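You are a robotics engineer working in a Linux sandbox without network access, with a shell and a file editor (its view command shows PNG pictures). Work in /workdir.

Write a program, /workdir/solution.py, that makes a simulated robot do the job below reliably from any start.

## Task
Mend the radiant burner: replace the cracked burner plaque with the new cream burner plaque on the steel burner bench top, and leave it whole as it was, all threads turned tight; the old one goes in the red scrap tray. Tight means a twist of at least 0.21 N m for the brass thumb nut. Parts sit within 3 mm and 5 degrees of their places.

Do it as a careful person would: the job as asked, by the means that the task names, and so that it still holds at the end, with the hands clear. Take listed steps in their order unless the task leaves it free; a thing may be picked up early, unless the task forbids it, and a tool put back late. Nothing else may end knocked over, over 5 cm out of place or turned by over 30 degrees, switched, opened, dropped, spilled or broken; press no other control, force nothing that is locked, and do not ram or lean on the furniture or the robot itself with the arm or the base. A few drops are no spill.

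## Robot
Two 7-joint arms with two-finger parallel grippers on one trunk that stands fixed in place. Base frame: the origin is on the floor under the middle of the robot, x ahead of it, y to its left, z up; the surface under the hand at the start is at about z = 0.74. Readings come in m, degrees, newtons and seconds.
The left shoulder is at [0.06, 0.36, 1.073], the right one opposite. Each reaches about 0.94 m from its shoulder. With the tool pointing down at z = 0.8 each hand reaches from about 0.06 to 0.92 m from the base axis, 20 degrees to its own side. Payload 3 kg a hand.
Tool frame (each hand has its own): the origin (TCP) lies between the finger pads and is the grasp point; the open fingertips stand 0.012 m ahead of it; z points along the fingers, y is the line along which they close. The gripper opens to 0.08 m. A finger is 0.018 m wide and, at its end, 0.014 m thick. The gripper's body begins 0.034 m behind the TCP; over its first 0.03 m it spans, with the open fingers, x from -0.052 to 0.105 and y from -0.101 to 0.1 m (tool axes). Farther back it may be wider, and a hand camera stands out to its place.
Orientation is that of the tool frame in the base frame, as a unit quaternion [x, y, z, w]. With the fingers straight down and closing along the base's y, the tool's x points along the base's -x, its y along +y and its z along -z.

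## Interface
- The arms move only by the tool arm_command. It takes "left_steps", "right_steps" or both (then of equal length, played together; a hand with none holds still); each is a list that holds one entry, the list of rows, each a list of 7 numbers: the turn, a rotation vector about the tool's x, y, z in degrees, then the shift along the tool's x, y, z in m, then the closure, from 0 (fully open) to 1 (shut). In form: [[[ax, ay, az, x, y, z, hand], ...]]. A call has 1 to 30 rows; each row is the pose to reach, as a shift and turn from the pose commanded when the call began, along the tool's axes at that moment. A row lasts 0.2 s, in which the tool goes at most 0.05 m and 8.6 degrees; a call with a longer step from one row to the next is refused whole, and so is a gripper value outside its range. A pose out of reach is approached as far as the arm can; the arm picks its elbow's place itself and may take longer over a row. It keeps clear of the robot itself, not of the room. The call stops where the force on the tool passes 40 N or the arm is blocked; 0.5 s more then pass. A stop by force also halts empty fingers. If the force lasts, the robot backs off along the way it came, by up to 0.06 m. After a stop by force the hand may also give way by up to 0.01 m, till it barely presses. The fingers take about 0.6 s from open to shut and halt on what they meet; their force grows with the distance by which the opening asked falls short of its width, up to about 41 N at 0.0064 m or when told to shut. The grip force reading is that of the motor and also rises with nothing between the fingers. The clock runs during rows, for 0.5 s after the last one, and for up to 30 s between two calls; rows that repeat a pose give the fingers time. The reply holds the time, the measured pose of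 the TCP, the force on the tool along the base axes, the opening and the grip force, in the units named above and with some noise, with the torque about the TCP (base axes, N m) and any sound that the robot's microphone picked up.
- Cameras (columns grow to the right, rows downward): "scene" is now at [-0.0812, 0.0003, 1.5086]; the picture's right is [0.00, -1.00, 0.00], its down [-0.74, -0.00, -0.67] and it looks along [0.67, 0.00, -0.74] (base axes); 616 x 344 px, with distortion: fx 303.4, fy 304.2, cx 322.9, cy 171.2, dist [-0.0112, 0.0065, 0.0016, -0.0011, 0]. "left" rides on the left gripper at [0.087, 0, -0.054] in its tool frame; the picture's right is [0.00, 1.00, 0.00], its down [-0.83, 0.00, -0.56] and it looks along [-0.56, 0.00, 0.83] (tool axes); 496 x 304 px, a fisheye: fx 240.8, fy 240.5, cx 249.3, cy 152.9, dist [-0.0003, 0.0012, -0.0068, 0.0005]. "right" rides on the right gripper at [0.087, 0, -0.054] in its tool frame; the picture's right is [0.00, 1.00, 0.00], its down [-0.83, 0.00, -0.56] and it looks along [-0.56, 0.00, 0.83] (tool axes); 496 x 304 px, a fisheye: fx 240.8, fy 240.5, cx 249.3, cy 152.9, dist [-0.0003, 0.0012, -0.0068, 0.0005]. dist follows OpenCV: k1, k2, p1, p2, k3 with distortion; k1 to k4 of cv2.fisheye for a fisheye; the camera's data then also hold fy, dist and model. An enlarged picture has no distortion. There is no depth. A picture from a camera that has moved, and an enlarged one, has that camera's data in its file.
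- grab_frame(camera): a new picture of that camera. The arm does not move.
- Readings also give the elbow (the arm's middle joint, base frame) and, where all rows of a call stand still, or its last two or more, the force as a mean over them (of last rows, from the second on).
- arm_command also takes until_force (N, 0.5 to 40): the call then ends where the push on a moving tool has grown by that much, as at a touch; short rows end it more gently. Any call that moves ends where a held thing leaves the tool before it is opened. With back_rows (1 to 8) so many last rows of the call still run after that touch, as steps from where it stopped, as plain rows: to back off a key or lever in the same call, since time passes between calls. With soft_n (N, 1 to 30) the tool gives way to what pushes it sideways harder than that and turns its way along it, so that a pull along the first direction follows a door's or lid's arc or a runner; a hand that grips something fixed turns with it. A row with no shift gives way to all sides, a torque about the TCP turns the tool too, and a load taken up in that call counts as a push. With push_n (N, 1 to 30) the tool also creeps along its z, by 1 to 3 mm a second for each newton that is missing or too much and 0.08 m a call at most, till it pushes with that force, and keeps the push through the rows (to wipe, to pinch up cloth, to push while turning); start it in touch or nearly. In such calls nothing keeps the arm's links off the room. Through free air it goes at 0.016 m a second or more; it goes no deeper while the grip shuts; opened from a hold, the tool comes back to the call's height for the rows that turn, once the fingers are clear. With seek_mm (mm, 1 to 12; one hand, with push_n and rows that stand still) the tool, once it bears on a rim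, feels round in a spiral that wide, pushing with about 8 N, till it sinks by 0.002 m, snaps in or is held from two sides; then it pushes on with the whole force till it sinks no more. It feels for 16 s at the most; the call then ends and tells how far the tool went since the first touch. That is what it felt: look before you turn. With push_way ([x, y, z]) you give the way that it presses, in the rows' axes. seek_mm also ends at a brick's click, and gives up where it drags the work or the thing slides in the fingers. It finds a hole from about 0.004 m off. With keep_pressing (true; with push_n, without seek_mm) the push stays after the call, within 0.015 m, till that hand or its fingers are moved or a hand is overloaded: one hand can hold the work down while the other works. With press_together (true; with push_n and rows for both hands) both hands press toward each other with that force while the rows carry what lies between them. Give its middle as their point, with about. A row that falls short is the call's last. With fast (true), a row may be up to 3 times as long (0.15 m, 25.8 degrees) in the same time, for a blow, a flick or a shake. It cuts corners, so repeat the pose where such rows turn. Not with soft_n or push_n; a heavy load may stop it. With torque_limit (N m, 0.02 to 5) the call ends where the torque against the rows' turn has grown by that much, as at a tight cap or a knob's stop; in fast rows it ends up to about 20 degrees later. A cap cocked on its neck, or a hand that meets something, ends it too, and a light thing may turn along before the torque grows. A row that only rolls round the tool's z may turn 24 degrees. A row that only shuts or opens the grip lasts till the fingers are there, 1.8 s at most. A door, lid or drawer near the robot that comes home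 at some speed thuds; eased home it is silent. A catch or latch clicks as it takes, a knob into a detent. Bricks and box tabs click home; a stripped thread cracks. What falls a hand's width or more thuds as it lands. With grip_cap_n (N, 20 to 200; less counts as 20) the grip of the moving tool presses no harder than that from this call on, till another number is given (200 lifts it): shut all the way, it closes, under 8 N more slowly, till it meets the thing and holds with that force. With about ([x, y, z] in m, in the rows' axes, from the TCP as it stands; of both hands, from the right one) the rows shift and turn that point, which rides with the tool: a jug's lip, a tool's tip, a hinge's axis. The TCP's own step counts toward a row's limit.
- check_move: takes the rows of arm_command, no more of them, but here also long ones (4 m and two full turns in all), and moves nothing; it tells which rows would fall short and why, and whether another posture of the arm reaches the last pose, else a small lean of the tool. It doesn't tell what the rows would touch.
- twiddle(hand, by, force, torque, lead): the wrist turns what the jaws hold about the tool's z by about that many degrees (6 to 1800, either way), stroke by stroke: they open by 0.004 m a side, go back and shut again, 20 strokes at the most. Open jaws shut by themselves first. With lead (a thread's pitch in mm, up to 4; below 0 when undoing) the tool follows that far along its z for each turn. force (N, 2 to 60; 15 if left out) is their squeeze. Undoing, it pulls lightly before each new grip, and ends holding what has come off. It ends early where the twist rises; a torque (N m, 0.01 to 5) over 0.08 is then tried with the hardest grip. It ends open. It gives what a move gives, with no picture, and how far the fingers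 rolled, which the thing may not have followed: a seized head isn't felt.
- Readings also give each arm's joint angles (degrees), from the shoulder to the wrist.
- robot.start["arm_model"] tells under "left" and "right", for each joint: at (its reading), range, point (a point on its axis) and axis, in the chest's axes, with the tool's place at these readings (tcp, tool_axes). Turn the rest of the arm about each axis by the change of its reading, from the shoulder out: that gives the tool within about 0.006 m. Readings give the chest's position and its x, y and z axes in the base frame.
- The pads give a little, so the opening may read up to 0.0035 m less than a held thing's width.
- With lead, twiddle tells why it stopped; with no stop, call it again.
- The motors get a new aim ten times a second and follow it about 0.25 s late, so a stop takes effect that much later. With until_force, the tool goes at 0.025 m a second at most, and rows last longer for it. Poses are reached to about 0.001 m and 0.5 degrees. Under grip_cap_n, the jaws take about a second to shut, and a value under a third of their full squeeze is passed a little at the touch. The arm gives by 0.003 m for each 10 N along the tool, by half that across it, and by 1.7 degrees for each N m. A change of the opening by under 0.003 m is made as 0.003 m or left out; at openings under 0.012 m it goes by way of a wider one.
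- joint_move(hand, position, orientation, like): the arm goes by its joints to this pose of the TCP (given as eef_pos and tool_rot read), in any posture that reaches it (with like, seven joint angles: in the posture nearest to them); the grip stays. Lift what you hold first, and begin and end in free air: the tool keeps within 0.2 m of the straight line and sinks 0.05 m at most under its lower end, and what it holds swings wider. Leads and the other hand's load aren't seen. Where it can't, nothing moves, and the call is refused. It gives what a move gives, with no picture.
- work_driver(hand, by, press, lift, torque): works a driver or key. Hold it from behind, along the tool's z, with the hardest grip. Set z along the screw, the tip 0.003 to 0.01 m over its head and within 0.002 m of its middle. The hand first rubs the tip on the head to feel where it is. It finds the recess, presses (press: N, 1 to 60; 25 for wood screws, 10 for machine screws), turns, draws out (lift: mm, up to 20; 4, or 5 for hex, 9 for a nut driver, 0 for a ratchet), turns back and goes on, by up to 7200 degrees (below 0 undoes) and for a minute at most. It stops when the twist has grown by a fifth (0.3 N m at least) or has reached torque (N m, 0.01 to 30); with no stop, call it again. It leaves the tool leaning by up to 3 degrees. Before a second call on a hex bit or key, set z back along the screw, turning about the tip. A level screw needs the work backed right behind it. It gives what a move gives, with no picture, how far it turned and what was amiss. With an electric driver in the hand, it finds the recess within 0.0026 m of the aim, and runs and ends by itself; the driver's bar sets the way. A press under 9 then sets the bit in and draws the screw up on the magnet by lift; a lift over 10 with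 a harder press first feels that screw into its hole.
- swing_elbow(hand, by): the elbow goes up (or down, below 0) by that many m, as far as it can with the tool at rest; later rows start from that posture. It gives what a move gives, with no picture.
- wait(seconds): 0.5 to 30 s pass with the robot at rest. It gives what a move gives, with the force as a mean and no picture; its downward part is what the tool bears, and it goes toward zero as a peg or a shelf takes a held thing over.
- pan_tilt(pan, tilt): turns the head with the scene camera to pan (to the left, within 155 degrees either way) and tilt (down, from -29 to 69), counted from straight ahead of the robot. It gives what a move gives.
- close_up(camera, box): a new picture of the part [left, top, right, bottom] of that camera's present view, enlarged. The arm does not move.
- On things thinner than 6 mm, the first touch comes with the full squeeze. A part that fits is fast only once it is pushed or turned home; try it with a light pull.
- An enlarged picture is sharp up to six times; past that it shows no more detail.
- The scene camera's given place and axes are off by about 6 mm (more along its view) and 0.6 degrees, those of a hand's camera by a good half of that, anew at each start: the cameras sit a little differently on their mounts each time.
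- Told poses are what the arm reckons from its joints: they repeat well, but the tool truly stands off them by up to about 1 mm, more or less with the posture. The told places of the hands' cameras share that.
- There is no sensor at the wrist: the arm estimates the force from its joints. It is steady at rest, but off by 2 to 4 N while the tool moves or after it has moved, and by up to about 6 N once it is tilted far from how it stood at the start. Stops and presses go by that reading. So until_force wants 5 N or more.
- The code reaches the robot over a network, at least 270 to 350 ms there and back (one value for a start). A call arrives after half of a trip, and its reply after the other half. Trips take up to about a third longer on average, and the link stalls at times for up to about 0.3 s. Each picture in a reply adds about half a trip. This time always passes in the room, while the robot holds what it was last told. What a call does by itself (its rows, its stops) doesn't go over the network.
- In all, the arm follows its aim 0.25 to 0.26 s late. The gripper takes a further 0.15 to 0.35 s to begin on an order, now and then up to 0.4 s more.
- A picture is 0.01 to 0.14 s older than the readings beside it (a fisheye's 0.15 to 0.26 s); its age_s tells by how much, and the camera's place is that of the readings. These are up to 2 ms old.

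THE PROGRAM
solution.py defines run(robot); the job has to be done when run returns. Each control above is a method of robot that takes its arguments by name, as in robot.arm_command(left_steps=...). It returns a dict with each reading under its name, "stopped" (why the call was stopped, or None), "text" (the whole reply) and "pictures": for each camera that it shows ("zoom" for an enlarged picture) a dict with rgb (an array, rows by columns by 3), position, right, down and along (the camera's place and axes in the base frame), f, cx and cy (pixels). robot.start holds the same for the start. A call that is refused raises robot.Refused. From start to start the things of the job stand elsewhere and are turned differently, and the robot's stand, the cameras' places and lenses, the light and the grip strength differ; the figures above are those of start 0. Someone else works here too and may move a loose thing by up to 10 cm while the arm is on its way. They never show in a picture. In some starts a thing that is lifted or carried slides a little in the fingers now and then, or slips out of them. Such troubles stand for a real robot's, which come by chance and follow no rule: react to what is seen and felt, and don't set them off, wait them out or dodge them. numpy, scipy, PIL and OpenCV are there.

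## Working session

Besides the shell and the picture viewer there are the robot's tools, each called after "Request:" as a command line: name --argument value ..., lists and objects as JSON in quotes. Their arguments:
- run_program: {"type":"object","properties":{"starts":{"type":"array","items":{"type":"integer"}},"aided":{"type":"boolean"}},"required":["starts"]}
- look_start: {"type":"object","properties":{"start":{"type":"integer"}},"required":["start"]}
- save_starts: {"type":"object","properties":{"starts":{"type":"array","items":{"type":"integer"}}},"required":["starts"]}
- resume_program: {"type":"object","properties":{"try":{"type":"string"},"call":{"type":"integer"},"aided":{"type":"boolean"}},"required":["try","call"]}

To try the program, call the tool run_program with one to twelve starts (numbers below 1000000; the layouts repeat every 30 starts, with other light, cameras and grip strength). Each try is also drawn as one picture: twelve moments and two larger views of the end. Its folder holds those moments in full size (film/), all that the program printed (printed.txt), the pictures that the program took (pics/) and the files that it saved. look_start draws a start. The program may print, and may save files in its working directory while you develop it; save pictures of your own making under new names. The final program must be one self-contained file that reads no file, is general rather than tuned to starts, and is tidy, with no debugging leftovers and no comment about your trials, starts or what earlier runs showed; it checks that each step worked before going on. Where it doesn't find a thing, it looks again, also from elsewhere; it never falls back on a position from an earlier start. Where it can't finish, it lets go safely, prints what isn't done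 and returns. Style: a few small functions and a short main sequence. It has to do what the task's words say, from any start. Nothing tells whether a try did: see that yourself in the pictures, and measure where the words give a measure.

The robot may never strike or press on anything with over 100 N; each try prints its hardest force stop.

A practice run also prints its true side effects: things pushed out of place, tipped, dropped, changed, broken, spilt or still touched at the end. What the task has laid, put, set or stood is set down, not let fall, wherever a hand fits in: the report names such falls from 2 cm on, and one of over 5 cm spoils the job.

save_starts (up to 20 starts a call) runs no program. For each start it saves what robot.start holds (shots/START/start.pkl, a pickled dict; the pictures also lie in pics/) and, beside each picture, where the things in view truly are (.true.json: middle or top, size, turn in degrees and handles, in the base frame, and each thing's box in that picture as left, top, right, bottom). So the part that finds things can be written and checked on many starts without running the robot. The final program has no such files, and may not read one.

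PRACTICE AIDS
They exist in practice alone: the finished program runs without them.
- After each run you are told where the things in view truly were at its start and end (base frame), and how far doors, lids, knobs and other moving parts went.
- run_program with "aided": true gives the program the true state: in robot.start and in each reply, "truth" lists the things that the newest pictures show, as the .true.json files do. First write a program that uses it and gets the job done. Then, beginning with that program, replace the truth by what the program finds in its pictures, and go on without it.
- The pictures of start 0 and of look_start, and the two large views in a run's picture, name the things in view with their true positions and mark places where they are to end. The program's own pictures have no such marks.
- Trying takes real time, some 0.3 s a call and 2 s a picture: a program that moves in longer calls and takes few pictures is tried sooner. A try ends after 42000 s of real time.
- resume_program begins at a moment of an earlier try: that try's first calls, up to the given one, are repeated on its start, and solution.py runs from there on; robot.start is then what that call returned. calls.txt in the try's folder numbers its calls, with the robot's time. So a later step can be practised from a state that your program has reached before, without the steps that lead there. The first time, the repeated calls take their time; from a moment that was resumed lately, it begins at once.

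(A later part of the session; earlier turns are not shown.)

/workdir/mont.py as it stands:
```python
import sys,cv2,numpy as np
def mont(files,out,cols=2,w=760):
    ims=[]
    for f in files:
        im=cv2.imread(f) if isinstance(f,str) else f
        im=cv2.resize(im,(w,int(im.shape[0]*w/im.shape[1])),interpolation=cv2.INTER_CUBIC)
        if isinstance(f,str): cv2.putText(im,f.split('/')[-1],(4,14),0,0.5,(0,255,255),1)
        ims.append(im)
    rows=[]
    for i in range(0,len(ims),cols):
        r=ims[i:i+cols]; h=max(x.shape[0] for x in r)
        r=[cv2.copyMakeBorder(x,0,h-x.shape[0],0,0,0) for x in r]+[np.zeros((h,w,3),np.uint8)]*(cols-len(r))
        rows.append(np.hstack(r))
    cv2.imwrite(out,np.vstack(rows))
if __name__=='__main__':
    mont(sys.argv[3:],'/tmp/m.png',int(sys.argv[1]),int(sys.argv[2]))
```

View /tmp/m.png

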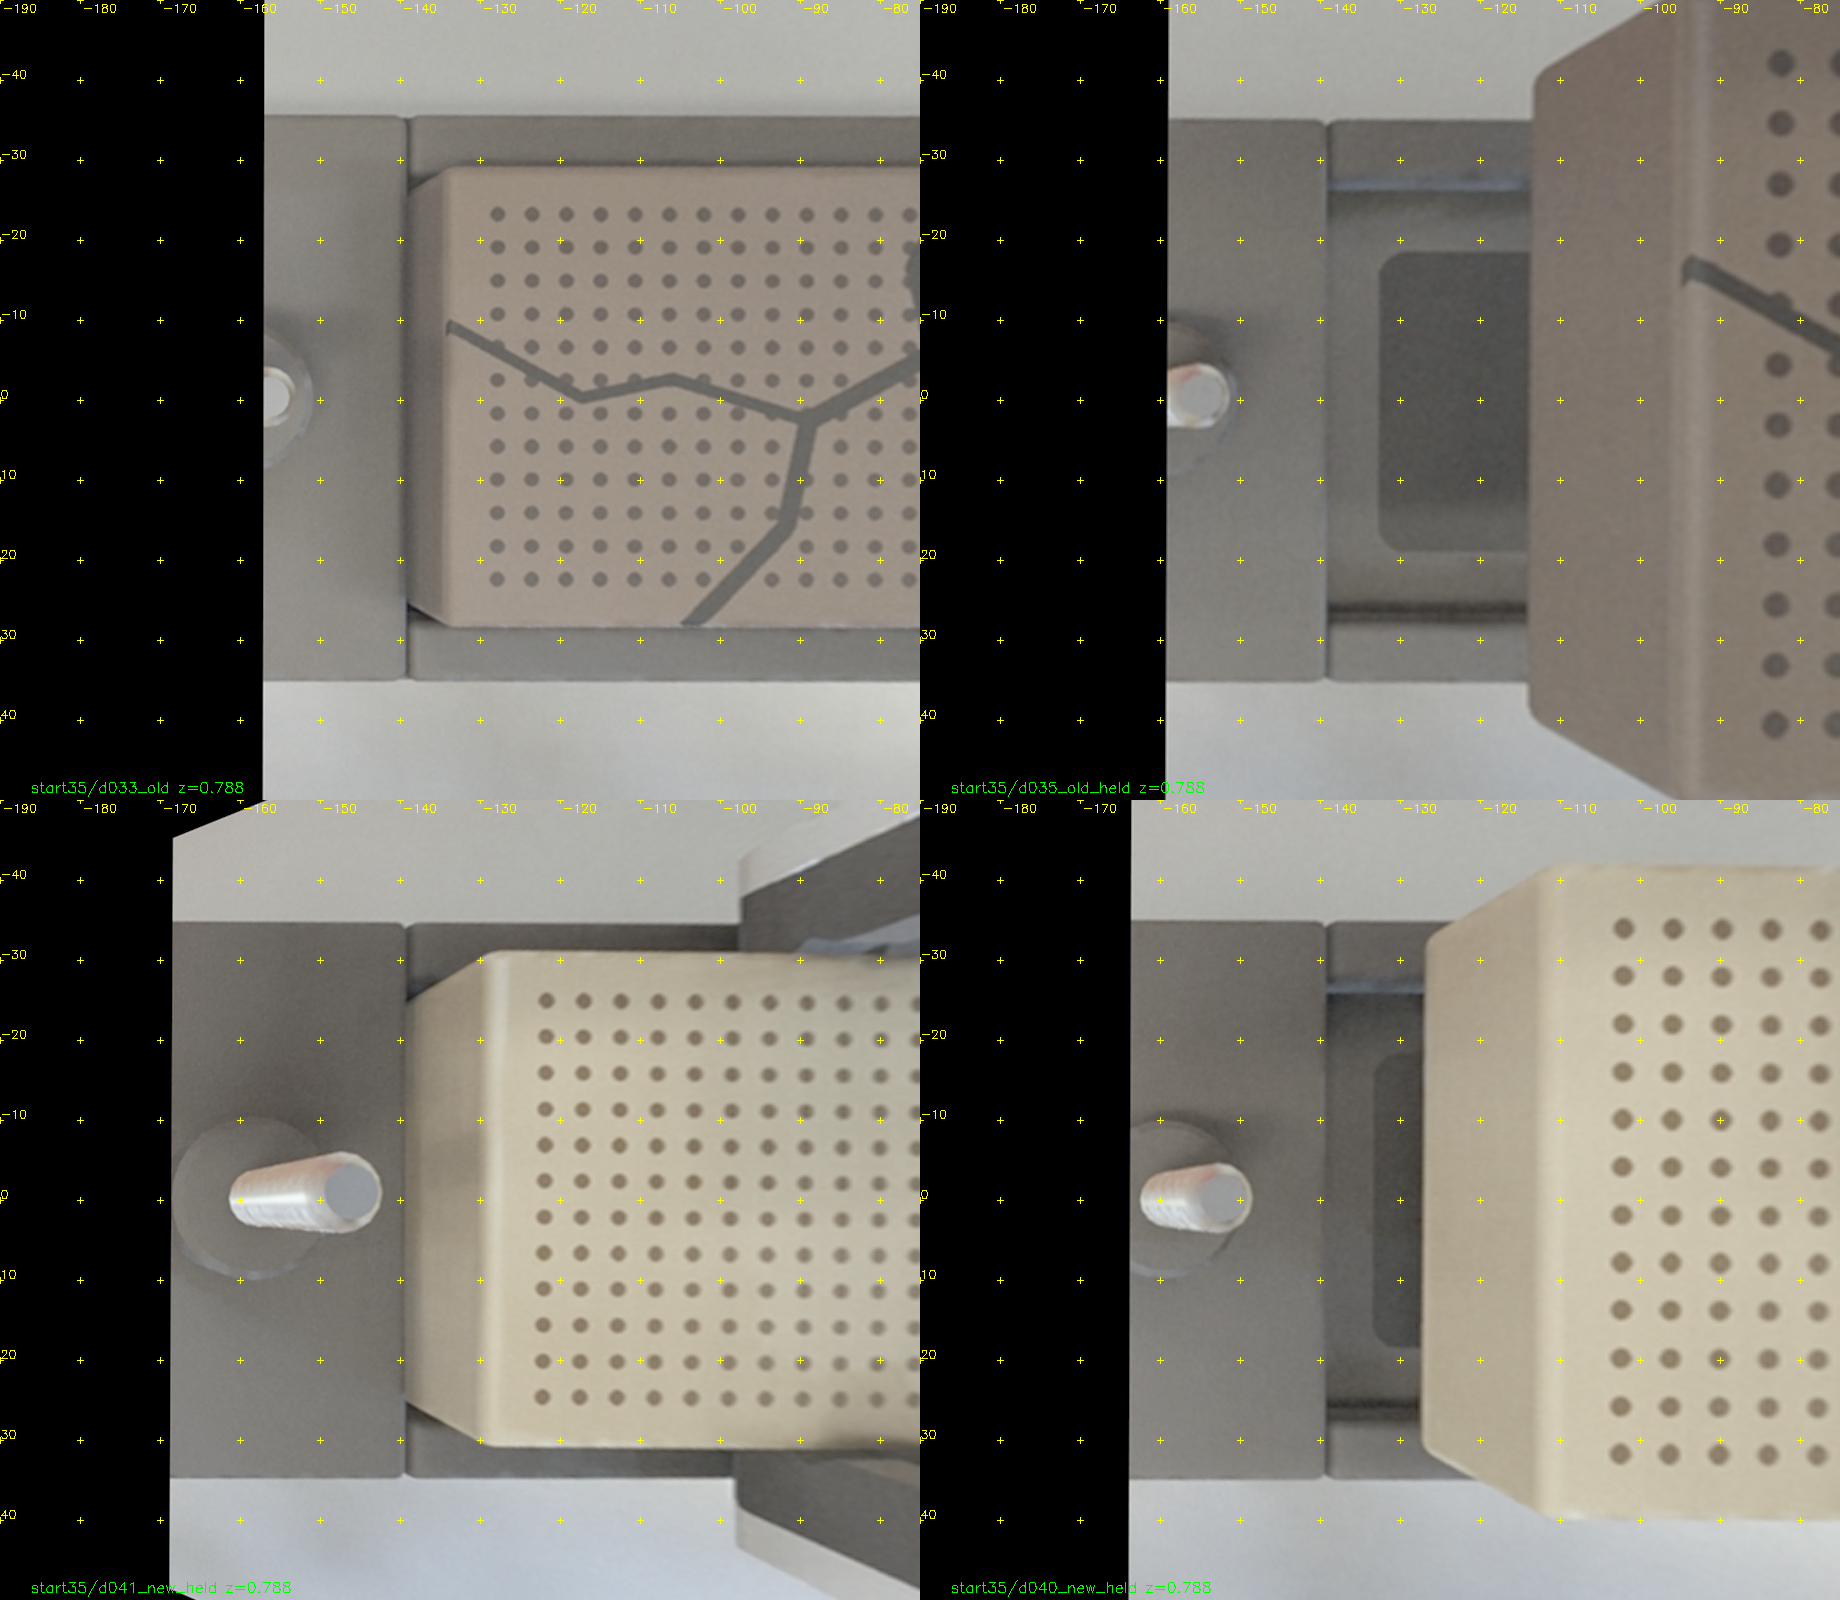

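```bash
cd /workdir; ls; cat core.py; cat vis.py; cat t1.py
```

```text
base.py
col.py
core.py
ex.py
ex2.py
mont.py
mounts.pkl
o1.py
pics
pk.py
pre.py
rect.py
runs
see0.py
shots
solution.py
start0
t1.py
tab.py
vis.py
import cv2
import numpy as np
from scipy.spatial.transform import Rotation

MM = 0.001
BENCH = 0.74
X, Y, Z = np.eye(3)


def pose(at=(0, 0, 0), turn=(0, 0, 0)):
    """4x4 transforms from positions and rotation vectors in degrees; both may be arrays."""
    at, turn = np.broadcast_arrays(np.array(at, float), np.array(turn, float))
    out = np.zeros(at.shape[:-1] + (4, 4))
    out[..., :3, :3] = Rotation.from_rotvec(turn.reshape(-1, 3).copy(), degrees=True).as_matrix().reshape(at.shape + (3,))
    out[..., :3, 3] = at
    out[..., 3, 3] = 1
    return out


def place(poses, points):
    return points @ np.swapaxes(poses[..., :3, :3], -1, -2) + poses[..., None, :3, 3]


def where(poses):
    return poses[..., :3, 3]


inv = np.linalg.inv


def length(vectors):
    return np.linalg.norm(vectors, axis=-1)


def line(a, b, face, other=None, step=4):
    a, b = np.array(a, float), np.array(b, float)
    n = max(2, round(length(b - a) / step))
    return [[*(a + (b - a) * (k + 0.5) / n), *(b - a) / length(b - a), *face, *(face if other is None else other), 0] for k in range(n)]


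def circle(x, z, r, face, other=None, n=24):
    rows = []
    for a in np.arange(n) * 2 * np.pi / n:
        out = np.array([np.cos(a), np.sin(a), 0])
        f, g = (k[0] * out + k[1] * Z for k in (face, other or face))
        rows.append([*(r * out + [x, 0, z]), *np.cross(Z, out), *f, *g, 0])
    return rows


def flanks(x, heights, r, n=16):
    rows = []
    for a in np.arange(n) * 2 * np.pi / n:
        f, out, g = (np.array([np.cos(b), np.sin(b), 0]) for b in (a - np.pi / n, a, a + np.pi / n))
        rows += [[*(r * out + [x, 0, z]), *Z, *f, *g, 1] for z in heights]
    return rows


def block(half, at=(0, 0, 0), step=4):
    rows = []
    for u, v, w in ((X, Y, Z), (Y, Z, X), (Z, X, Y)):
        for f in (v, -v):
            for g in (w, -w):
                rows += line((f + g - u) * half + at, (f + g + u) * half + at, f, g, step)
    return rows


class View:
    def __init__(self, picture, mount, grey):
        self.told = np.eye(4)
        self.told[:3] = np.column_stack([picture[k] for k in ('right', 'down', 'along', 'position')])
        self.camera = self.told @ mount
        self.f, self.centre = picture['f'], complex(picture['cx'], picture['cy'])
        self.colour = cv2.GaussianBlur(np.log(picture['rgb'].astype(np.float32) + 10), (0, 0), 1.0) - np.float32(grey)
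        gx, gy = (cv2.Sobel(self.colour, -1, *d) / 8 for d in ((1, 0), (0, 1)))
        power = (gx * gx + gy * gy).sum(2)
        self.edges = ((gx + 1j * gy) ** 2).sum(2) / (cv2.dilate(power, np.ones((7, 7))) + 6 * np.median(power))

    def pixels(self, points):
        p = (points - where(self.camera)) @ self.camera[:3, :3]
        return self.centre + self.f * (p[..., 0] + 1j * p[..., 1]) / np.maximum(p[..., 2], 1e-3)

    def shows(self, px):
        return (px.real > 0) & (px.imag > 0) & (px.real < self.edges.shape[1] - 1) & (px.imag < self.edges.shape[0] - 1)

    def read(self, image, px):
        h, w = image.shape[:2]
        return image[np.clip(px.imag + 0.5, 0, h - 1).astype(int), np.clip(px.real + 0.5, 0, w - 1).astype(int)]

    def outline(self, model, poses):
        """Pixels, unit normals and visibility of a model's edge samples."""
        points = place(poses, model[:, :3] * MM)
        sight = where(inv(poses) @ self.camera)[..., None, :] - model[:, :3] * MM
        a, b = ((sight * model[:, k:k + 3]).sum(-1) > 0 for k in (6, 9))
        px = self.pixels(points)
        normal = 1j * (self.pixels(place(poses, (model[:, :3] + model[:, 3:6]) * MM)) - px)
        return px, normal / (abs(normal) + 1e-9), (a | b) & ~(a & b & (model[:, 12] > 0)) & self.shows(px)

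    def match(self, model, at, reach):
        """Model points, their normals, the pixels of the nearest picture edges and their weights."""
        px, normal, seen = self.outline(model, at)
        px, normal = px[seen], normal[seen]
        sigma = np.maximum(reach * self.f / length(place(at, model[seen, :3] * MM) - where(self.camera)), 1.2)
        span = np.ceil(2.5 * sigma.max(initial=1))
        steps = np.arange(-span, span + 1)
        fit = (self.read(self.edges, px[:, None] + normal[:, None] * steps) / normal[:, None] ** 2).real
        weight = np.maximum(fit, 0) ** 3 * np.exp(-0.5 * (steps / sigma[:, None]) ** 2)
        total = weight.sum(1) + 1e-9
        return model[seen, :3] * MM, normal, px + normal * (weight @ steps) / total, np.minimum(total, 1)


def refine(model, views, at, give, reaches=(3, 2, 1.3, 0.8, 0.5, 0.3)):
    """Pulls a pose onto the pictures' edges. give: how far it may go (mm along, degrees about its own axes)."""
    unit = np.array(give, float) * [MM, MM, MM, 1, 1, 1]
    start, x = at, np.zeros(6)
    for reach in np.repeat(reaches, 4):
        trial = (x + np.vstack([np.zeros(6), 0.01 * np.eye(6)])) * unit
        poses = start @ pose(trial[:, :3], trial[:, 3:])
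        errors, weights = [], []
        for view in views:
            points, normal, target, weight = view.match(model, poses[0], reach * MM)
            errors.append(((view.pixels(place(poses, points)) - target) / normal).real)
            weights.append(weight)
        error, weight = np.hstack(errors), np.hstack(weights)
        slope = (error[1:] - error[0]) / 0.01
        x -= np.linalg.solve(slope * weight @ slope.T + 10 * np.eye(6), slope * weight @ error[0] + 10 * x)
    at = start @ pose(x[:3] * unit[:3], x[3:] * unit[3:])
    return at, support(model, views, at)


def support(model, views, at):
    weight = np.hstack([view.match(model, at, 0.4 * MM)[3] for view in views])
    return weight.sum() / max(len(weight), 0.2 * len(model) * len(views))


RANDOM = np.random.default_rng(0)


def rough(model, views, poses, blur):
    """How well each of many poses lies on the pictures' edges, to within the blur."""
    total = count = 0
    for view in views:
        sigma = max(blur * view.f / length(where(poses).mean(0) - where(view.camera)), 1)
        soft = cv2.GaussianBlur(view.edges.astype(np.complex64)[..., None].view(np.float32), (0, 0), sigma).view(np.complex64)[..., 0] * sigma
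        sums = []
        for some in np.array_split(poses, len(poses) // 500 + 1):
            px, normal, seen = view.outline(model, some)
            sums.append([(np.tanh(2 * (view.read(soft, px) * normal.conj() ** 2).real) * seen).sum(1), seen.sum(1)])
        t, c = np.hstack(sums)
        total, count = total + t, count + c
    return total / np.maximum(count, 0.2 * len(model) * len(views))


def search(model, views, seeds, give, blur=2, keep=40, final=6):
    """The best fit that can be reached from any of the seed poses, and its support."""
    few = model[::len(model) // 100 + 1]
    seeds = seeds[np.argsort(-rough(few, views, seeds, blur * MM))[:keep]]
    for k in (1, 0.7, 0.5, 0.35):
        step = RANDOM.normal(size=(len(seeds), 40, 6)) * give * k
        step[:, 0] = 0
        trials = seeds[:, None] @ pose(step[..., :3] * MM, step[..., 3:])
        score = rough(few, views, trials.reshape(-1, 4, 4), blur * k * MM).reshape(len(seeds), -1)
        seeds = trials[np.arange(len(seeds)), score.argmax(1)][np.argsort(-score.max(1))]
    return max((refine(model, views, seed, give, (1.3, 0.8, 0.5, 0.3)) for seed in seeds[:final]), key=lambda fit: fit[1])


def scatter(at, radius, step):
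    x, y = np.mgrid[-radius:radius + 1e-6:step, -radius:radius + 1e-6:step].reshape(2, -1)
    return pose(np.column_stack([x, y, 0 * x])[np.hypot(x, y) <= radius]) @ at
from core import *
import pickle,glob
from mont import mont
def load(f): return pickle.load(open(f,'rb'))
def draw(pic,view,model,at,tag=''):
    im=pic['rgb'][...,::-1].copy(); k=2
    im=cv2.resize(im,None,fx=k,fy=k,interpolation=cv2.INTER_CUBIC)
    px,n,seen=view.outline(model,at); w=view.match(model,at,0.4*MM)[3]
    for p,q,ww in zip(px[seen],n[seen],w):
        a=(p+0.5+0.5j)*k-0.5-0.5j; t=1j*q*4
        cv2.line(im,(int((a-t).real*16),int((a-t).imag*16)),(int((a+t).real*16),int((a+t).imag*16)),(0,255,0) if ww>0.5 else (255,0,255),1,cv2.LINE_AA,4)
    cv2.putText(im,tag,(6,28),0,0.9,(0,255,255),2)
    return im
def truth(d,key,near):
    ts=[t for t in d['truth'] if key in t['name'] and 'centre' in t]
    return min(ts,key=lambda t:length(np.array(t['centre'])[:2]-near[:2]))
from vis import *
from scipy.optimize import least_squares
import time
NUT=np.array(circle(0,9,13.4,(0,1),(1,0),40)+circle(0,9,3.9,(0,1),n=12)+circle(0,-3,13.6,(1,0),(0,-1),32)+flanks(0,(-1,3,7),13.7)
  +circle(0,-9,6.5,(0,-1),(0.6,-0.8))+circle(0,-9,3.9,(0,-1),n=12))
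def calib(views,fits,z):
    seen=[place(inv(v.told),where(f)[None])[0] for v,f in zip(views,fits)]
    def res(x):
        m=pose(x[:3]*3*MM,x[3:6]*0.3); c=np.array([[x[6],x[7],z]])
        out=[]
        for v,s in zip(views,seen):
            p=place(inv(v.told@m),c)[0]
            out+=[*((p/length(p)-s/length(s))*length(s)/(0.2*MM)),(length(p)-length(s))/(1.5*MM)]
        return np.r_[out,x[:6]]
    r=least_squares(res,np.r_[np.zeros(6),where(fits[0])[:2]],x_scale=[1]*6+[MM]*2)
    return pose(r.x[:3]*3*MM,r.x[3:6]*0.3),r
if __name__=='__main__':
  M={}
  for run in sorted(glob.glob('runs/016_*')):
    for side,tag in (('right','nutR'),('left','nutL')):
        fs=sorted(glob.glob(run+f'/d0??_{tag}_cal.pkl'))
        if not fs: continue
        views=[];fits=[];ss=[]; t0=time.time()
        for f in fs:
            d=load(f); t=truth(d,'nut',d['p']); v=View(d['pic'],np.eye(4),0)
            at,s=search(NUT,[v],scatter(pose(t['centre']),0.016,0.002),[1.5,1.5,1.5,0,0,0],1.5,10,3)
            views.append(v);fits.append(at);ss.append(s)
        m,r=calib(views,fits,0.811); M[run[-2:],side]=m
        fun=r.fun[:-6].reshape(-1,4)
        print(run[-2:],side,np.round(ss,2),'mount',(r.x[:6]*[3,3,3,.3,.3,.3]).round(2),'nut',((r.x[6:]-t['centre'][:2])*1000).round(2),'res',(length(fun[:,:3])*0.2).round(2),(fun[:,3]*1.5).round(1),'%.1fs'%(time.time()-t0))
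  pickle.dump(M,open('mounts.pkl','wb'))
```

```bash
cd /workdir; cat pre.py base.py ex2.py rect.py; ls runs; ls runs/016_start35 | head -100
```

```text
import builtins
def print(*a, **k):
    with open('log.txt', 'a') as f: builtins.print(*a, file=f, **k)
import numpy as np, cv2
from scipy.spatial.transform import Rotation as Rot

DOWN = Rot.from_quat([0, 1, 0, 0])
def attitude(yaw, lean=(0, 0)):
    return Rot.from_rotvec([lean[0], lean[1], 0], degrees=True) * Rot.from_euler('z', yaw, degrees=True) * DOWN

class Hand:
    def __init__(s, robot, side):
        s.r, s.side = robot, side
        s.yaw = 0.0
        s.read(robot.start)
        j7 = robot.start[side + '_joint angles'][6]
        guess = 30 - j7 if side == 'right' else j7 - 15
        s.yaw = guess + (s.yaw - guess + 180) % 360 - 180
        s.g = 1.0 if robot.start[side + '_finger_force'] > 5 else max(0, 1 - s.width / 0.08)
    def read(s, r):
        s.last = r
        s.p = np.array(r[s.side + '_eef_pos']); s.R = Rot.from_quat(r[s.side + '_tool_rot'])
        s.width = r[s.side + '_width']
        z = s.R.apply([0, 0, 1]); ax = np.cross([0, 0, -1], z)
        s.lean = np.degrees(np.arcsin(np.linalg.norm(ax))) * ax[:2] / (np.linalg.norm(ax) + 1e-12)
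        x = (Rot.from_rotvec([*s.lean, 0], degrees=True).inv() * s.R).apply([-1, 0, 0])
        s.yaw += (np.degrees(np.arctan2(x[1], x[0])) - s.yaw + 180) % 360 - 180
    def send(s, rows, tag='', **kw):
        r = s.r.arm_command(**{s.side + '_steps': [[list(map(float, q)) for q in rows]]}, **kw)
        s.read(r); s.show(tag + ' ' + str(kw or ''))
        return r
    def go(s, p=None, yaw=None, lean=(0, 0), g=None, step=0.04, hold=0, **kw):
        p = s.p if p is None else np.array(p, float); yaw = s.yaw if yaw is None else yaw
        lean = np.array(lean, float)
        s.g = s.g if g is None else g
        while True:
            n = max(1, int(np.ceil(max(np.linalg.norm(p - s.p) / step, (abs(yaw - s.yaw) + np.linalg.norm(lean - s.lean)) / 8))))
            rows = []
            for k in range(1, min(n, 20) + 1):
                t = k / n
                R = attitude(s.yaw + t * (yaw - s.yaw), s.lean + t * (lean - s.lean))
                rows.append([*(s.R.inv() * R).as_rotvec(degrees=True), *s.R.inv().apply(t * (p - s.p)), s.g])
            r = s.send(rows + [rows[-1]] * hold, 'go %s %.0f' % (np.round(p, 4), yaw), **kw)
            if n <= 20 or r['stopped']: return r
    def at(s, p, yaw=None, lean=(0, 0), **kw):
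        yaw = s.yaw if yaw is None else yaw
        s.go(p, yaw, lean, **kw)
        for _ in range(3):
            if np.linalg.norm(s.p - p) < 0.0004 and abs(s.yaw - yaw) < 0.3 and np.linalg.norm(s.lean - lean) < 0.3: break
            s.go(p, yaw, lean)
    def grip(s, g, **kw):
        s.g = g
        return s.send([[0, 0, 0, 0, 0, 0, g]] * 2, 'grip', **kw)
    def show(s, tag=''):
        r = s.last; k = s.side
        print('%6.1f %s %s -> %s yaw %.1f lean %s w %.4f ff %.0f F %s Tz %.2f J %s' % (r['clock'], k[0], tag, s.p, s.yaw, np.round(s.lean, 1), s.width, r[k + '_finger_force'], r[k + '_contact_force'], r[k + '_wrist_torque'][2], [round(a) for a in r[k + '_joint angles']]))
        for l in r['text'].split('\n'):
            if not l.startswith(('chest', 'head', 'left_', 'right_', 'clock', 'left joints', 'right joints', 'stops so')): print('        |', l)
    def tw(s, **kw):
        s.read(s.r.twiddle(hand=s.side, **kw)); s.show('twiddle ' + str(kw)); s.g = 1 - s.width / 0.08
        return s.last

def tr(r, *keys):
    print('        T', '; '.join('%s %s %s %s' % (t['name'].split()[-1], t.get('centre'), t.get('yaw'), t.get('tilt')) for t in r.get('truth', []) if any(k in t['name'] for k in keys)))
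import pickle
SH = {'right': np.array([0.06, -0.36]), 'left': np.array([0.06, 0.36])}
def stroke(H, sign, span=168, step=24, lead=0.001, **kw):
    n = int(round(span / step))
    rise = sign * lead * span / 360
    rows = [[0, 0, 0, 0, 0, 0, 1]]
    rows += [[0, 0, sign * span * k / n, 0, 0, rise * k / n, 1] for k in range(1, n + 1)]
    rows += [[0, 0, sign * span, 0, 0, rise, 1], [0, 0, sign * span, 0, 0, rise, 0.52]]
    rows += [[0, 0, sign * span * k / n, 0, 0, rise, 0.52] for k in range(n - 1, -1, -1)]
    H.g = 0.52
    sh, H.show = H.show, lambda t='': None
    r = H.send(rows, 'stroke', **kw)
    H.show = sh
    if r['stopped']: H.show()
    return r

class W:
    things = {}
    n = 0
def note(r):
    for t in r.get('truth', []):
        if 'centre' not in t: continue
        k = t['name']; c = np.array(t['centre'])
        if 'cream' in k:
            if c[2] > 0.78 and abs(c[0] - W.things.get('bx', c[0])) < 0.01 and c[1] > W.things.get('by', -9) - 0.03: continue
            k = 'new'
        elif 'nut' in k: k = 'nutL' if c[1] > W.things.get('by', 0.09) else 'nutR'
        else: k = {'cracked burner plaque': 'old', 'plaque clamp frame': 'frame', 'red scrap tray': 'tray'}.get(k, k)
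        W.things[k] = (c, t['yaw'], t['tilt'])
def shot(H, tag, box=None):
    cam = H.side if isinstance(H, Hand) else 'scene'
    rb = H.r if isinstance(H, Hand) else H
    r = rb.grab_frame(camera=cam) if box is None else rb.close_up(camera=cam, box=box)
    note(r); W.n += 1
    pic = list(r['pictures'].values())[0]
    pickle.dump(dict(pic=pic, truth=r.get('truth'), p=H.p if isinstance(H, Hand) else None, q=H.R.as_quat() if isinstance(H, Hand) else None, side=cam), open('d%03d_%s.pkl' % (W.n, tag), 'wb'))
def inhand(H, k):
    c, yaw, tilt = W.things[k]
    print('   INHAND', k, np.round(H.R.inv().apply(c - H.p) * 1000, 1), 'dyaw %.1f' % ((yaw - H.yaw + 90) % 180 - 90), 'tilt', tilt)
def pick_yaw(H, a, period=180):
    mid = 50 if H.side == 'right' else -50
    return mid + (a - mid + period / 2) % period - period / 2
def spot(H, near, half):
    best = None
    bx, by = W.things['bx'], W.things['by']
    for x in np.arange(bx - 0.36, bx - 0.125, 0.01):
        for y in np.arange(by - 0.4, by + 0.45, 0.01):
            ok = 0.3 < np.hypot(*(np.array([x, y]) - SH[H.side])) < 0.75
            for k, r in (('new', 0.12), ('tray', 0.14), ('nutL', 0.07), ('nutR', 0.07)):
                c = W.things[k][0]
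                if c[2] < 0.79 and np.hypot(c[0] - x, max(0, abs(c[1] - y) - half)) < r: ok = False
            d = np.hypot(x - near[0], y - near[1])
            if ok and (best is None or d < best[0]): best = (d, x, y)
    return np.array(best[1:])
def home(H):
    H.go([H.p[0], H.p[1], max(H.p[2], 0.88)])
    H.go([0.42, 0.52 if H.side == 'left' else -0.52, 1.0], 0)
def down(H, xy, z, f=7):
    H.at([*xy, z + 0.012]); H.go([*xy, z - 0.004], until_force=f, step=0.003)

def aim(H, pt, half):
    p0 = H.r.start['pictures'][H.side]
    R0 = Rot.from_quat(H.r.start[H.side + '_tool_rot'])
    v = R0.apply(H.R.inv().apply(np.array(pt) - H.p)) + H.r.start[H.side + '_eef_pos'] - p0['position']
    c = np.array([v @ p0['right'], v @ p0['down'], v @ p0['along']])
    rr = np.hypot(*c[:2]); px = c[:2] / rr * np.arctan2(rr, c[2]) * p0['f'] + [p0['cx'], p0['cy']]
    h = half / np.linalg.norm(c) * p0['f']
    hh, ww = p0['rgb'].shape[:2]
    return [int(max(0, px[0] - h)), int(max(0, px[1] - h)), int(min(ww, px[0] + h)), int(min(hh, px[1] + h))]
def watch(H):
    send = H.send
    H.held = None
    def f(*a, **k):
        r = send(*a, **k); note(r)
        if H.held: inhand(H, H.held)
        return r
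    H.send = f

import os
def split(R, near):
    z = R.apply([0, 0, 1]); ax = np.cross([0, 0, -1], z); n = np.linalg.norm(ax)
    lean = np.degrees(np.arctan2(n, -z[2])) * ax[:2] / (n + 1e-12)
    x = (Rot.from_rotvec([*lean, 0], degrees=True).inv() * R).apply([-1, 0, 0])
    return near + (np.degrees(np.arctan2(x[1], x[0])) - near + 180) % 360 - 180, lean
def read(s, r):
    s.last = r
    s.p = np.array(r[s.side + '_eef_pos']); s.R = Rot.from_quat(r[s.side + '_tool_rot'])
    s.width = r[s.side + '_width']
    s.yaw, s.lean = split(s.R, s.yaw)
Hand.read = read
def goR(H, p, R, near=None, **kw):
    yaw, lean = split(R, H.yaw if near is None else near)
    return H.go(p, yaw, lean, **kw)
def chk(H, p, R):
    row = [*(H.R.inv() * R).as_rotvec(degrees=True), *H.R.inv().apply(np.array(p) - H.p), H.g]
    r = H.r.check_move(**{H.side + '_steps': [[list(map(float, row))]]})
    print('CHECK', p, {k: v for k, v in r.items() if k not in ('pictures', 'truth')})
def touch(H, xy, yaw, axis, angs, g):
    for a in angs:
        R = attitude(yaw) * Rot.from_rotvec(np.array(axis) * a, degrees=True)
        if axis[1]: z = 0.74 + max(0.016, (0.105 if a < 0 else 0.052) * abs(np.sin(np.radians(a))) - 0.034 * np.cos(np.radians(a))) + 0.012
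        else: z = 0.74 + max(0.012 + 0.06 * abs(np.sin(np.radians(a))), 0.1 * abs(np.sin(np.radians(a))) - 0.034 * np.cos(np.radians(a))) + 0.012
        if abs(a) > 50: z += 0.04
        goR(H, [*xy, z + 0.02], R, g=g); goR(H, [*xy, z], R, hold=1)
        for _ in range(2):
            r = goR(H, [*xy, 0.745], R, until_force=6, step=0.003)
            if r['stopped']: break
        print('TOUCH axis', axis, 'ang', a, 'g', g, 'h %.4f' % (H.p[2] - 0.74), 'xdown %.2f' % R.apply([1, 0, 0])[2], r[H.side + '_contact_force'], r[H.side + '_wrist_torque'])
        goR(H, [*xy, z + 0.03], R)
MODES={(0.725,0.14):'shape',(0.725,0.04):'over',(0.675,-0.01):'plaque'}
def run(robot):
    print(os.getcwd())
    R = Hand(robot, 'right'); L = Hand(robot, 'left')
    print(robot.start['arm_model'])
    home(R); home(L)
    robot.pan_tilt(pan=0, tilt=49)
    r = robot.grab_frame(camera='scene')
    c = [t['centre'] for t in r['truth'] if 'frame' in t['name']][0]
    W.things['bx'], W.things['by'] = c[:2]
    shot(robot, 'scene')
    T = W.things
    n = T['new'][0]
    key = (round(c[0], 3), round(c[1], 2))
    print(key, T)
    mode = MODES[key]
    if mode == 'shape':
        L.go([0.45, 0.2, 1.0], 0)
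        L.go([0.45, 0.0, 1.15], 0, (0, -90)); 
        for yaw in (0, -90):
            for g in (0, 0.6):
                L.go([0.62, 0.0, 1.0], yaw, (0, -45), g=g, hold=3); shot(robot, 'hand', [220, 60, 420, 260])
        L.go([0.45, 0.2, 1.0], 0)
        xy = [0.5, 0.45]
        touch(L, xy, 0, [0, 1, 0], [0, 30, 45, 55, 65, 75, -20, -30, -40], 0.5)
        touch(L, xy, 0, [1, 0, 0], [15, 30, 45, 60], 0.6)
        touch(L, xy, 0, [1, 0, 0], [15, 30, 45, 60], 0.0)
        touch(L, xy, 0, [1, 0, 0], [30, 45], 1.0)
    if mode == 'over':
        watch(R); watch(L)
        k = 'nutR'; H = R; c = T[k][0]
        H.go([c[0], c[1], 0.86], -45, g=0.4); H.at([c[0], c[1], 0.817])
        for i in range(14): stroke(H, -1)
        H.grip(1); H.held = k
        H.go(H.p + [0, 0, 0.022], until_force=8, step=0.004)
        H.go([0.48, -0.05, 0.9], 0)
        W.things['by'] = 9
        A, B = R, L
        for rep in range(2):
            P = np.array([0.48, 0.0, 0.90])
            RA = attitude(45, (90, 0)); RB = attitude(45, (-90, 0))
            RR = attitude(45, (90, 0)) if rep else attitude(0, (90, 0))
            RL = attitude(45, (-90, 0)) if rep else attitude(-90, (-90, 0))
            print('AXES', RR.as_matrix().round(2), RL.as_matrix().round(2))
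            rot = {R: RR, L: RL}; sg = {R: -1, L: 1}
            chk(A, P + [0, sg[A] * 0.006, 0], rot[A])
            goR(A, P + [0, sg[A] * 0.006, 0], rot[A]); goR(A, P + [0, sg[A] * 0.006, 0], rot[A])
            goR(B, P + [0, sg[B] * 0.08, 0], rot[B], g=0.4); shot(B, 'over', aim(B, P, 0.05)); shot(robot, 'over', [200, 100, 440, 330])
            chk(B, P + [0, sg[B] * 0.003, 0], rot[B])
            goR(B, P + [0, sg[B] * 0.003, 0], rot[B], until_force=8, step=0.005); shot(B, 'over', aim(B, P, 0.04)); shot(robot, 'over', [270, 150, 370, 250])
            B.grip(1); A.held = None; B.held = k; A.read(B.last); A.grip(0.4)
            goR(A, P + [0, sg[A] * 0.08, 0], rot[A]); A.go([0.45, sg[A] * 0.25, 0.95], 0); home(A)
            B.read(A.last); B.go([0.48, 0, 0.88], 0); B.go([0.48, 0, 0.78], 0); shot(B, 'nut_held', aim(B, B.p, 0.03))
            B.go([0.48, 0, 0.745], until_force=6, step=0.003); B.held = None; B.grip(0.4); B.go([0.48, 0, 0.82]); shot(B, 'nut_bench', aim(B, T[k][0], 0.03)); print(T[k])
            c = T[k][0]; B.at([c[0], c[1], 0.7535]); B.grip(1); B.held = k; B.go([c[0], c[1], 0.88])
            A, B = B, A
        A.go([0.48, 0, 0.78], 0); A.go([0.48, 0, 0.745], until_force=6, step=0.003); A.grip(0.4); home(A)
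    if mode == 'plaque':
        n, ny, _ = T['new']; H = R
        H.go([n[0], n[1], 0.85], pick_yaw(R, ny), g=0.1); shot(H, 'new', aim(H, n, 0.1)); n, ny, _ = T['new']
        H.go([n[0], n[1], 0.80], pick_yaw(R, ny), g=0.1); shot(H, 'new', aim(H, n, 0.1)); n, ny, _ = T['new']
        H.go([n[0], n[1], 0.80], pick_yaw(R, ny), g=0.1)
        H.at([n[0], n[1], 0.757]); H.grip(1); H.go([n[0], n[1], 0.9]); H.go([0.5, 0, 0.95], 90, (90, 0))
        L.go([0.5, 0.15, 0.95], -90, (-90, 0)); shot(L, 'under'); shot(L, 'under', aim(L, H.p, 0.07)); home(L)
        H.go([0.5, 0, 0.9], 90); H.go([0.5, 0, 0.78], 90);  H.go([0.5, 0, 0.745], until_force=6, step=0.003); H.grip(0.1); home(H)
from vis import *
M=pickle.load(open('mounts.pkl','rb'))
def view(f,grey=0):
    d=load(f); run=f.split('/')[1][-2:]
    return d,View(d['pic'],M.get((run,d['side']),np.eye(4)),grey)
def rect(f,origin,yaw,z,xr,yr,res=0.125,gain=1.0,grid=10):
    d,v=view(f)
    xs=np.arange(*xr,res); ys=np.arange(*yr,res)
    P=np.stack([*np.meshgrid(xs,ys),np.zeros((len(ys),len(xs)))],-1)*MM
    px=v.pixels(place(pose([*origin,z],[0,0,yaw]),P.reshape(-1,3))).reshape(len(ys),len(xs))
    im=cv2.remap(d['pic']['rgb'][...,::-1],px.real.astype('f4'),px.imag.astype('f4'),cv2.INTER_CUBIC)
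    im=(255*(im/255.)**(1/gain)).astype('u1')
    for x in range(int(np.ceil(xr[0]/grid))*grid,xr[1],grid):
        u=int((x-xr[0])/res); cv2.putText(im,str(x),(u+2,12),0,0.4,(0,255,255),1)
        for y in range(int(np.ceil(yr[0]/grid))*grid,yr[1],grid):
            w=int((y-yr[0])/res); cv2.drawMarker(im,(u,w),(0,255,255),cv2.MARKER_CROSS,7,1); cv2.putText(im,str(y),(0,w-2),0,0.4,(0,255,255),1)
    cv2.putText(im,f[9:-4]+' z=%.3f'%z,(30,im.shape[0]-8),0,0.5,(0,255,0),1)
    return im
002_start1
004_start1
005_start1
006_start1
007_start1
008_start1
009_start1
010_start1
011_start1
012_start1
013_start1
014_start14
014_start2
014_start7
015_start14
015_start2
015_start7
016_start30
016_start31
016_start33
016_start35
016_start36
016_start38
016_start39
016_start40
016_start41
016_start42
016_start43
016_start45
017_start0
017_start10
017_start15
calls.txt
d001_scene.pkl
d002_scenez.pkl
d003_nutR_cal.pkl
d004_nutR_cal.pkl
d005_nutR_cal.pkl
d006_nutR_cal.pkl
d007_nutR_cal.pkl
d008_nutR_cal.pkl
d009_nutR_cal.pkl
d010_nutR_around.pkl
d011_nutR_held.pkl
d012_nutR_held.pkl
d013_nutR_bench.pkl
d014_nutL_cal.pkl
d015_nutL_cal.pkl
d016_nutL_cal.pkl
d017_nutL_cal.pkl
d018_nutL_cal.pkl
d019_nutL_cal.pkl
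d020_nutL_cal.pkl
d021_nutL_around.pkl
d022_nutL_held.pkl
d023_nutL_held.pkl
d024_nutL_bench.pkl
d025_frame_on.pkl
d026_frame_held.pkl
d027_frame_held.pkl
d028_frame_held.pkl
d029_frame_bench0.pkl
d030_frame_end.pkl
d031_frame_end.pkl
d032_scenez.pkl
d033_old.pkl
d034_mid.pkl
d035_old_held.pkl
d036_old_tray.pkl
d037_tray.pkl
d038_new.pkl
d039_new.pkl
d040_new_held.pkl
d041_new_held.pkl
d042_new_in.pkl
d043_scenez.pkl
d044_frame_bench0.pkl
d045_frame_held.pkl
d046_frame_on.pkl
d047_stud.pkl
d048_nutR_bench.pkl
d049_nutR_bench.pkl
d050_nutR_held.pkl
d051_nutR_onstud.pkl
d052_stud.pkl
d053_nutL_bench.pkl
d054_nutL_bench.pkl
d055_nutL_held.pkl
d056_nutL_onstud.pkl
film
film.png
log.txt
pics
printed.txt
solution.py
```

```bash
cd /workdir; cat pk.py mont.py; cd runs/016_start35; python ../../pk.py 4 400 d002* d010* d011* d013* d025* d026* d027* d029* d030* d031* d033* d034* d035* d036* d037* d038*; nproc
```

```text
import sys,pickle,glob,cv2,numpy as np
from mont import mont
def load(f): return pickle.load(open(f,'rb'))
if __name__=='__main__':
    ims=[]
    for f in sys.argv[3:]:
        im=load(f)['pic']['rgb'][...,::-1].copy(); cv2.putText(im,f.split('/')[-2][4:]+' '+f.split('/')[-1][:-4],(4,14),0,0.5,(0,255,255),1); ims.append(im)
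    mont(ims,'/tmp/m.png',int(sys.argv[1]),int(sys.argv[2]))
import sys,cv2,numpy as np
def mont(files,out,cols=2,w=760):
    ims=[]
    for f in files:
        im=cv2.imread(f) if isinstance(f,str) else f
        im=cv2.resize(im,(w,int(im.shape[0]*w/im.shape[1])),interpolation=cv2.INTER_CUBIC)
        if isinstance(f,str): cv2.putText(im,f.split('/')[-1],(4,14),0,0.5,(0,255,255),1)
        ims.append(im)
    rows=[]
    for i in range(0,len(ims),cols):
        r=ims[i:i+cols]; h=max(x.shape[0] for x in r)
        r=[cv2.copyMakeBorder(x,0,h-x.shape[0],0,0,0) for x in r]+[np.zeros((h,w,3),np.uint8)]*(cols-len(r))
        rows.append(np.hstack(r))
    cv2.imwrite(out,np.vstack(rows))
if __name__=='__main__':
    mont(sys.argv[3:],'/tmp/m.png',int(sys.argv[1]),int(sys.argv[2]))
2Traceback (most recent call last):
  File "/workdir/runs/016_start35/../../pk.py", line 7, in <module>
    im=load(f)['pic']['rgb'][...,::-1].copy(); cv2.putText(im,f.split('/')[-2][4:]+' '+f.split('/')[-1][:-4],(4,14),0,0.5,(0,255,255),1); ims.append(im)
                                                              ~~~~~~~~~~~~^^^^
IndexError: list index out of range
```

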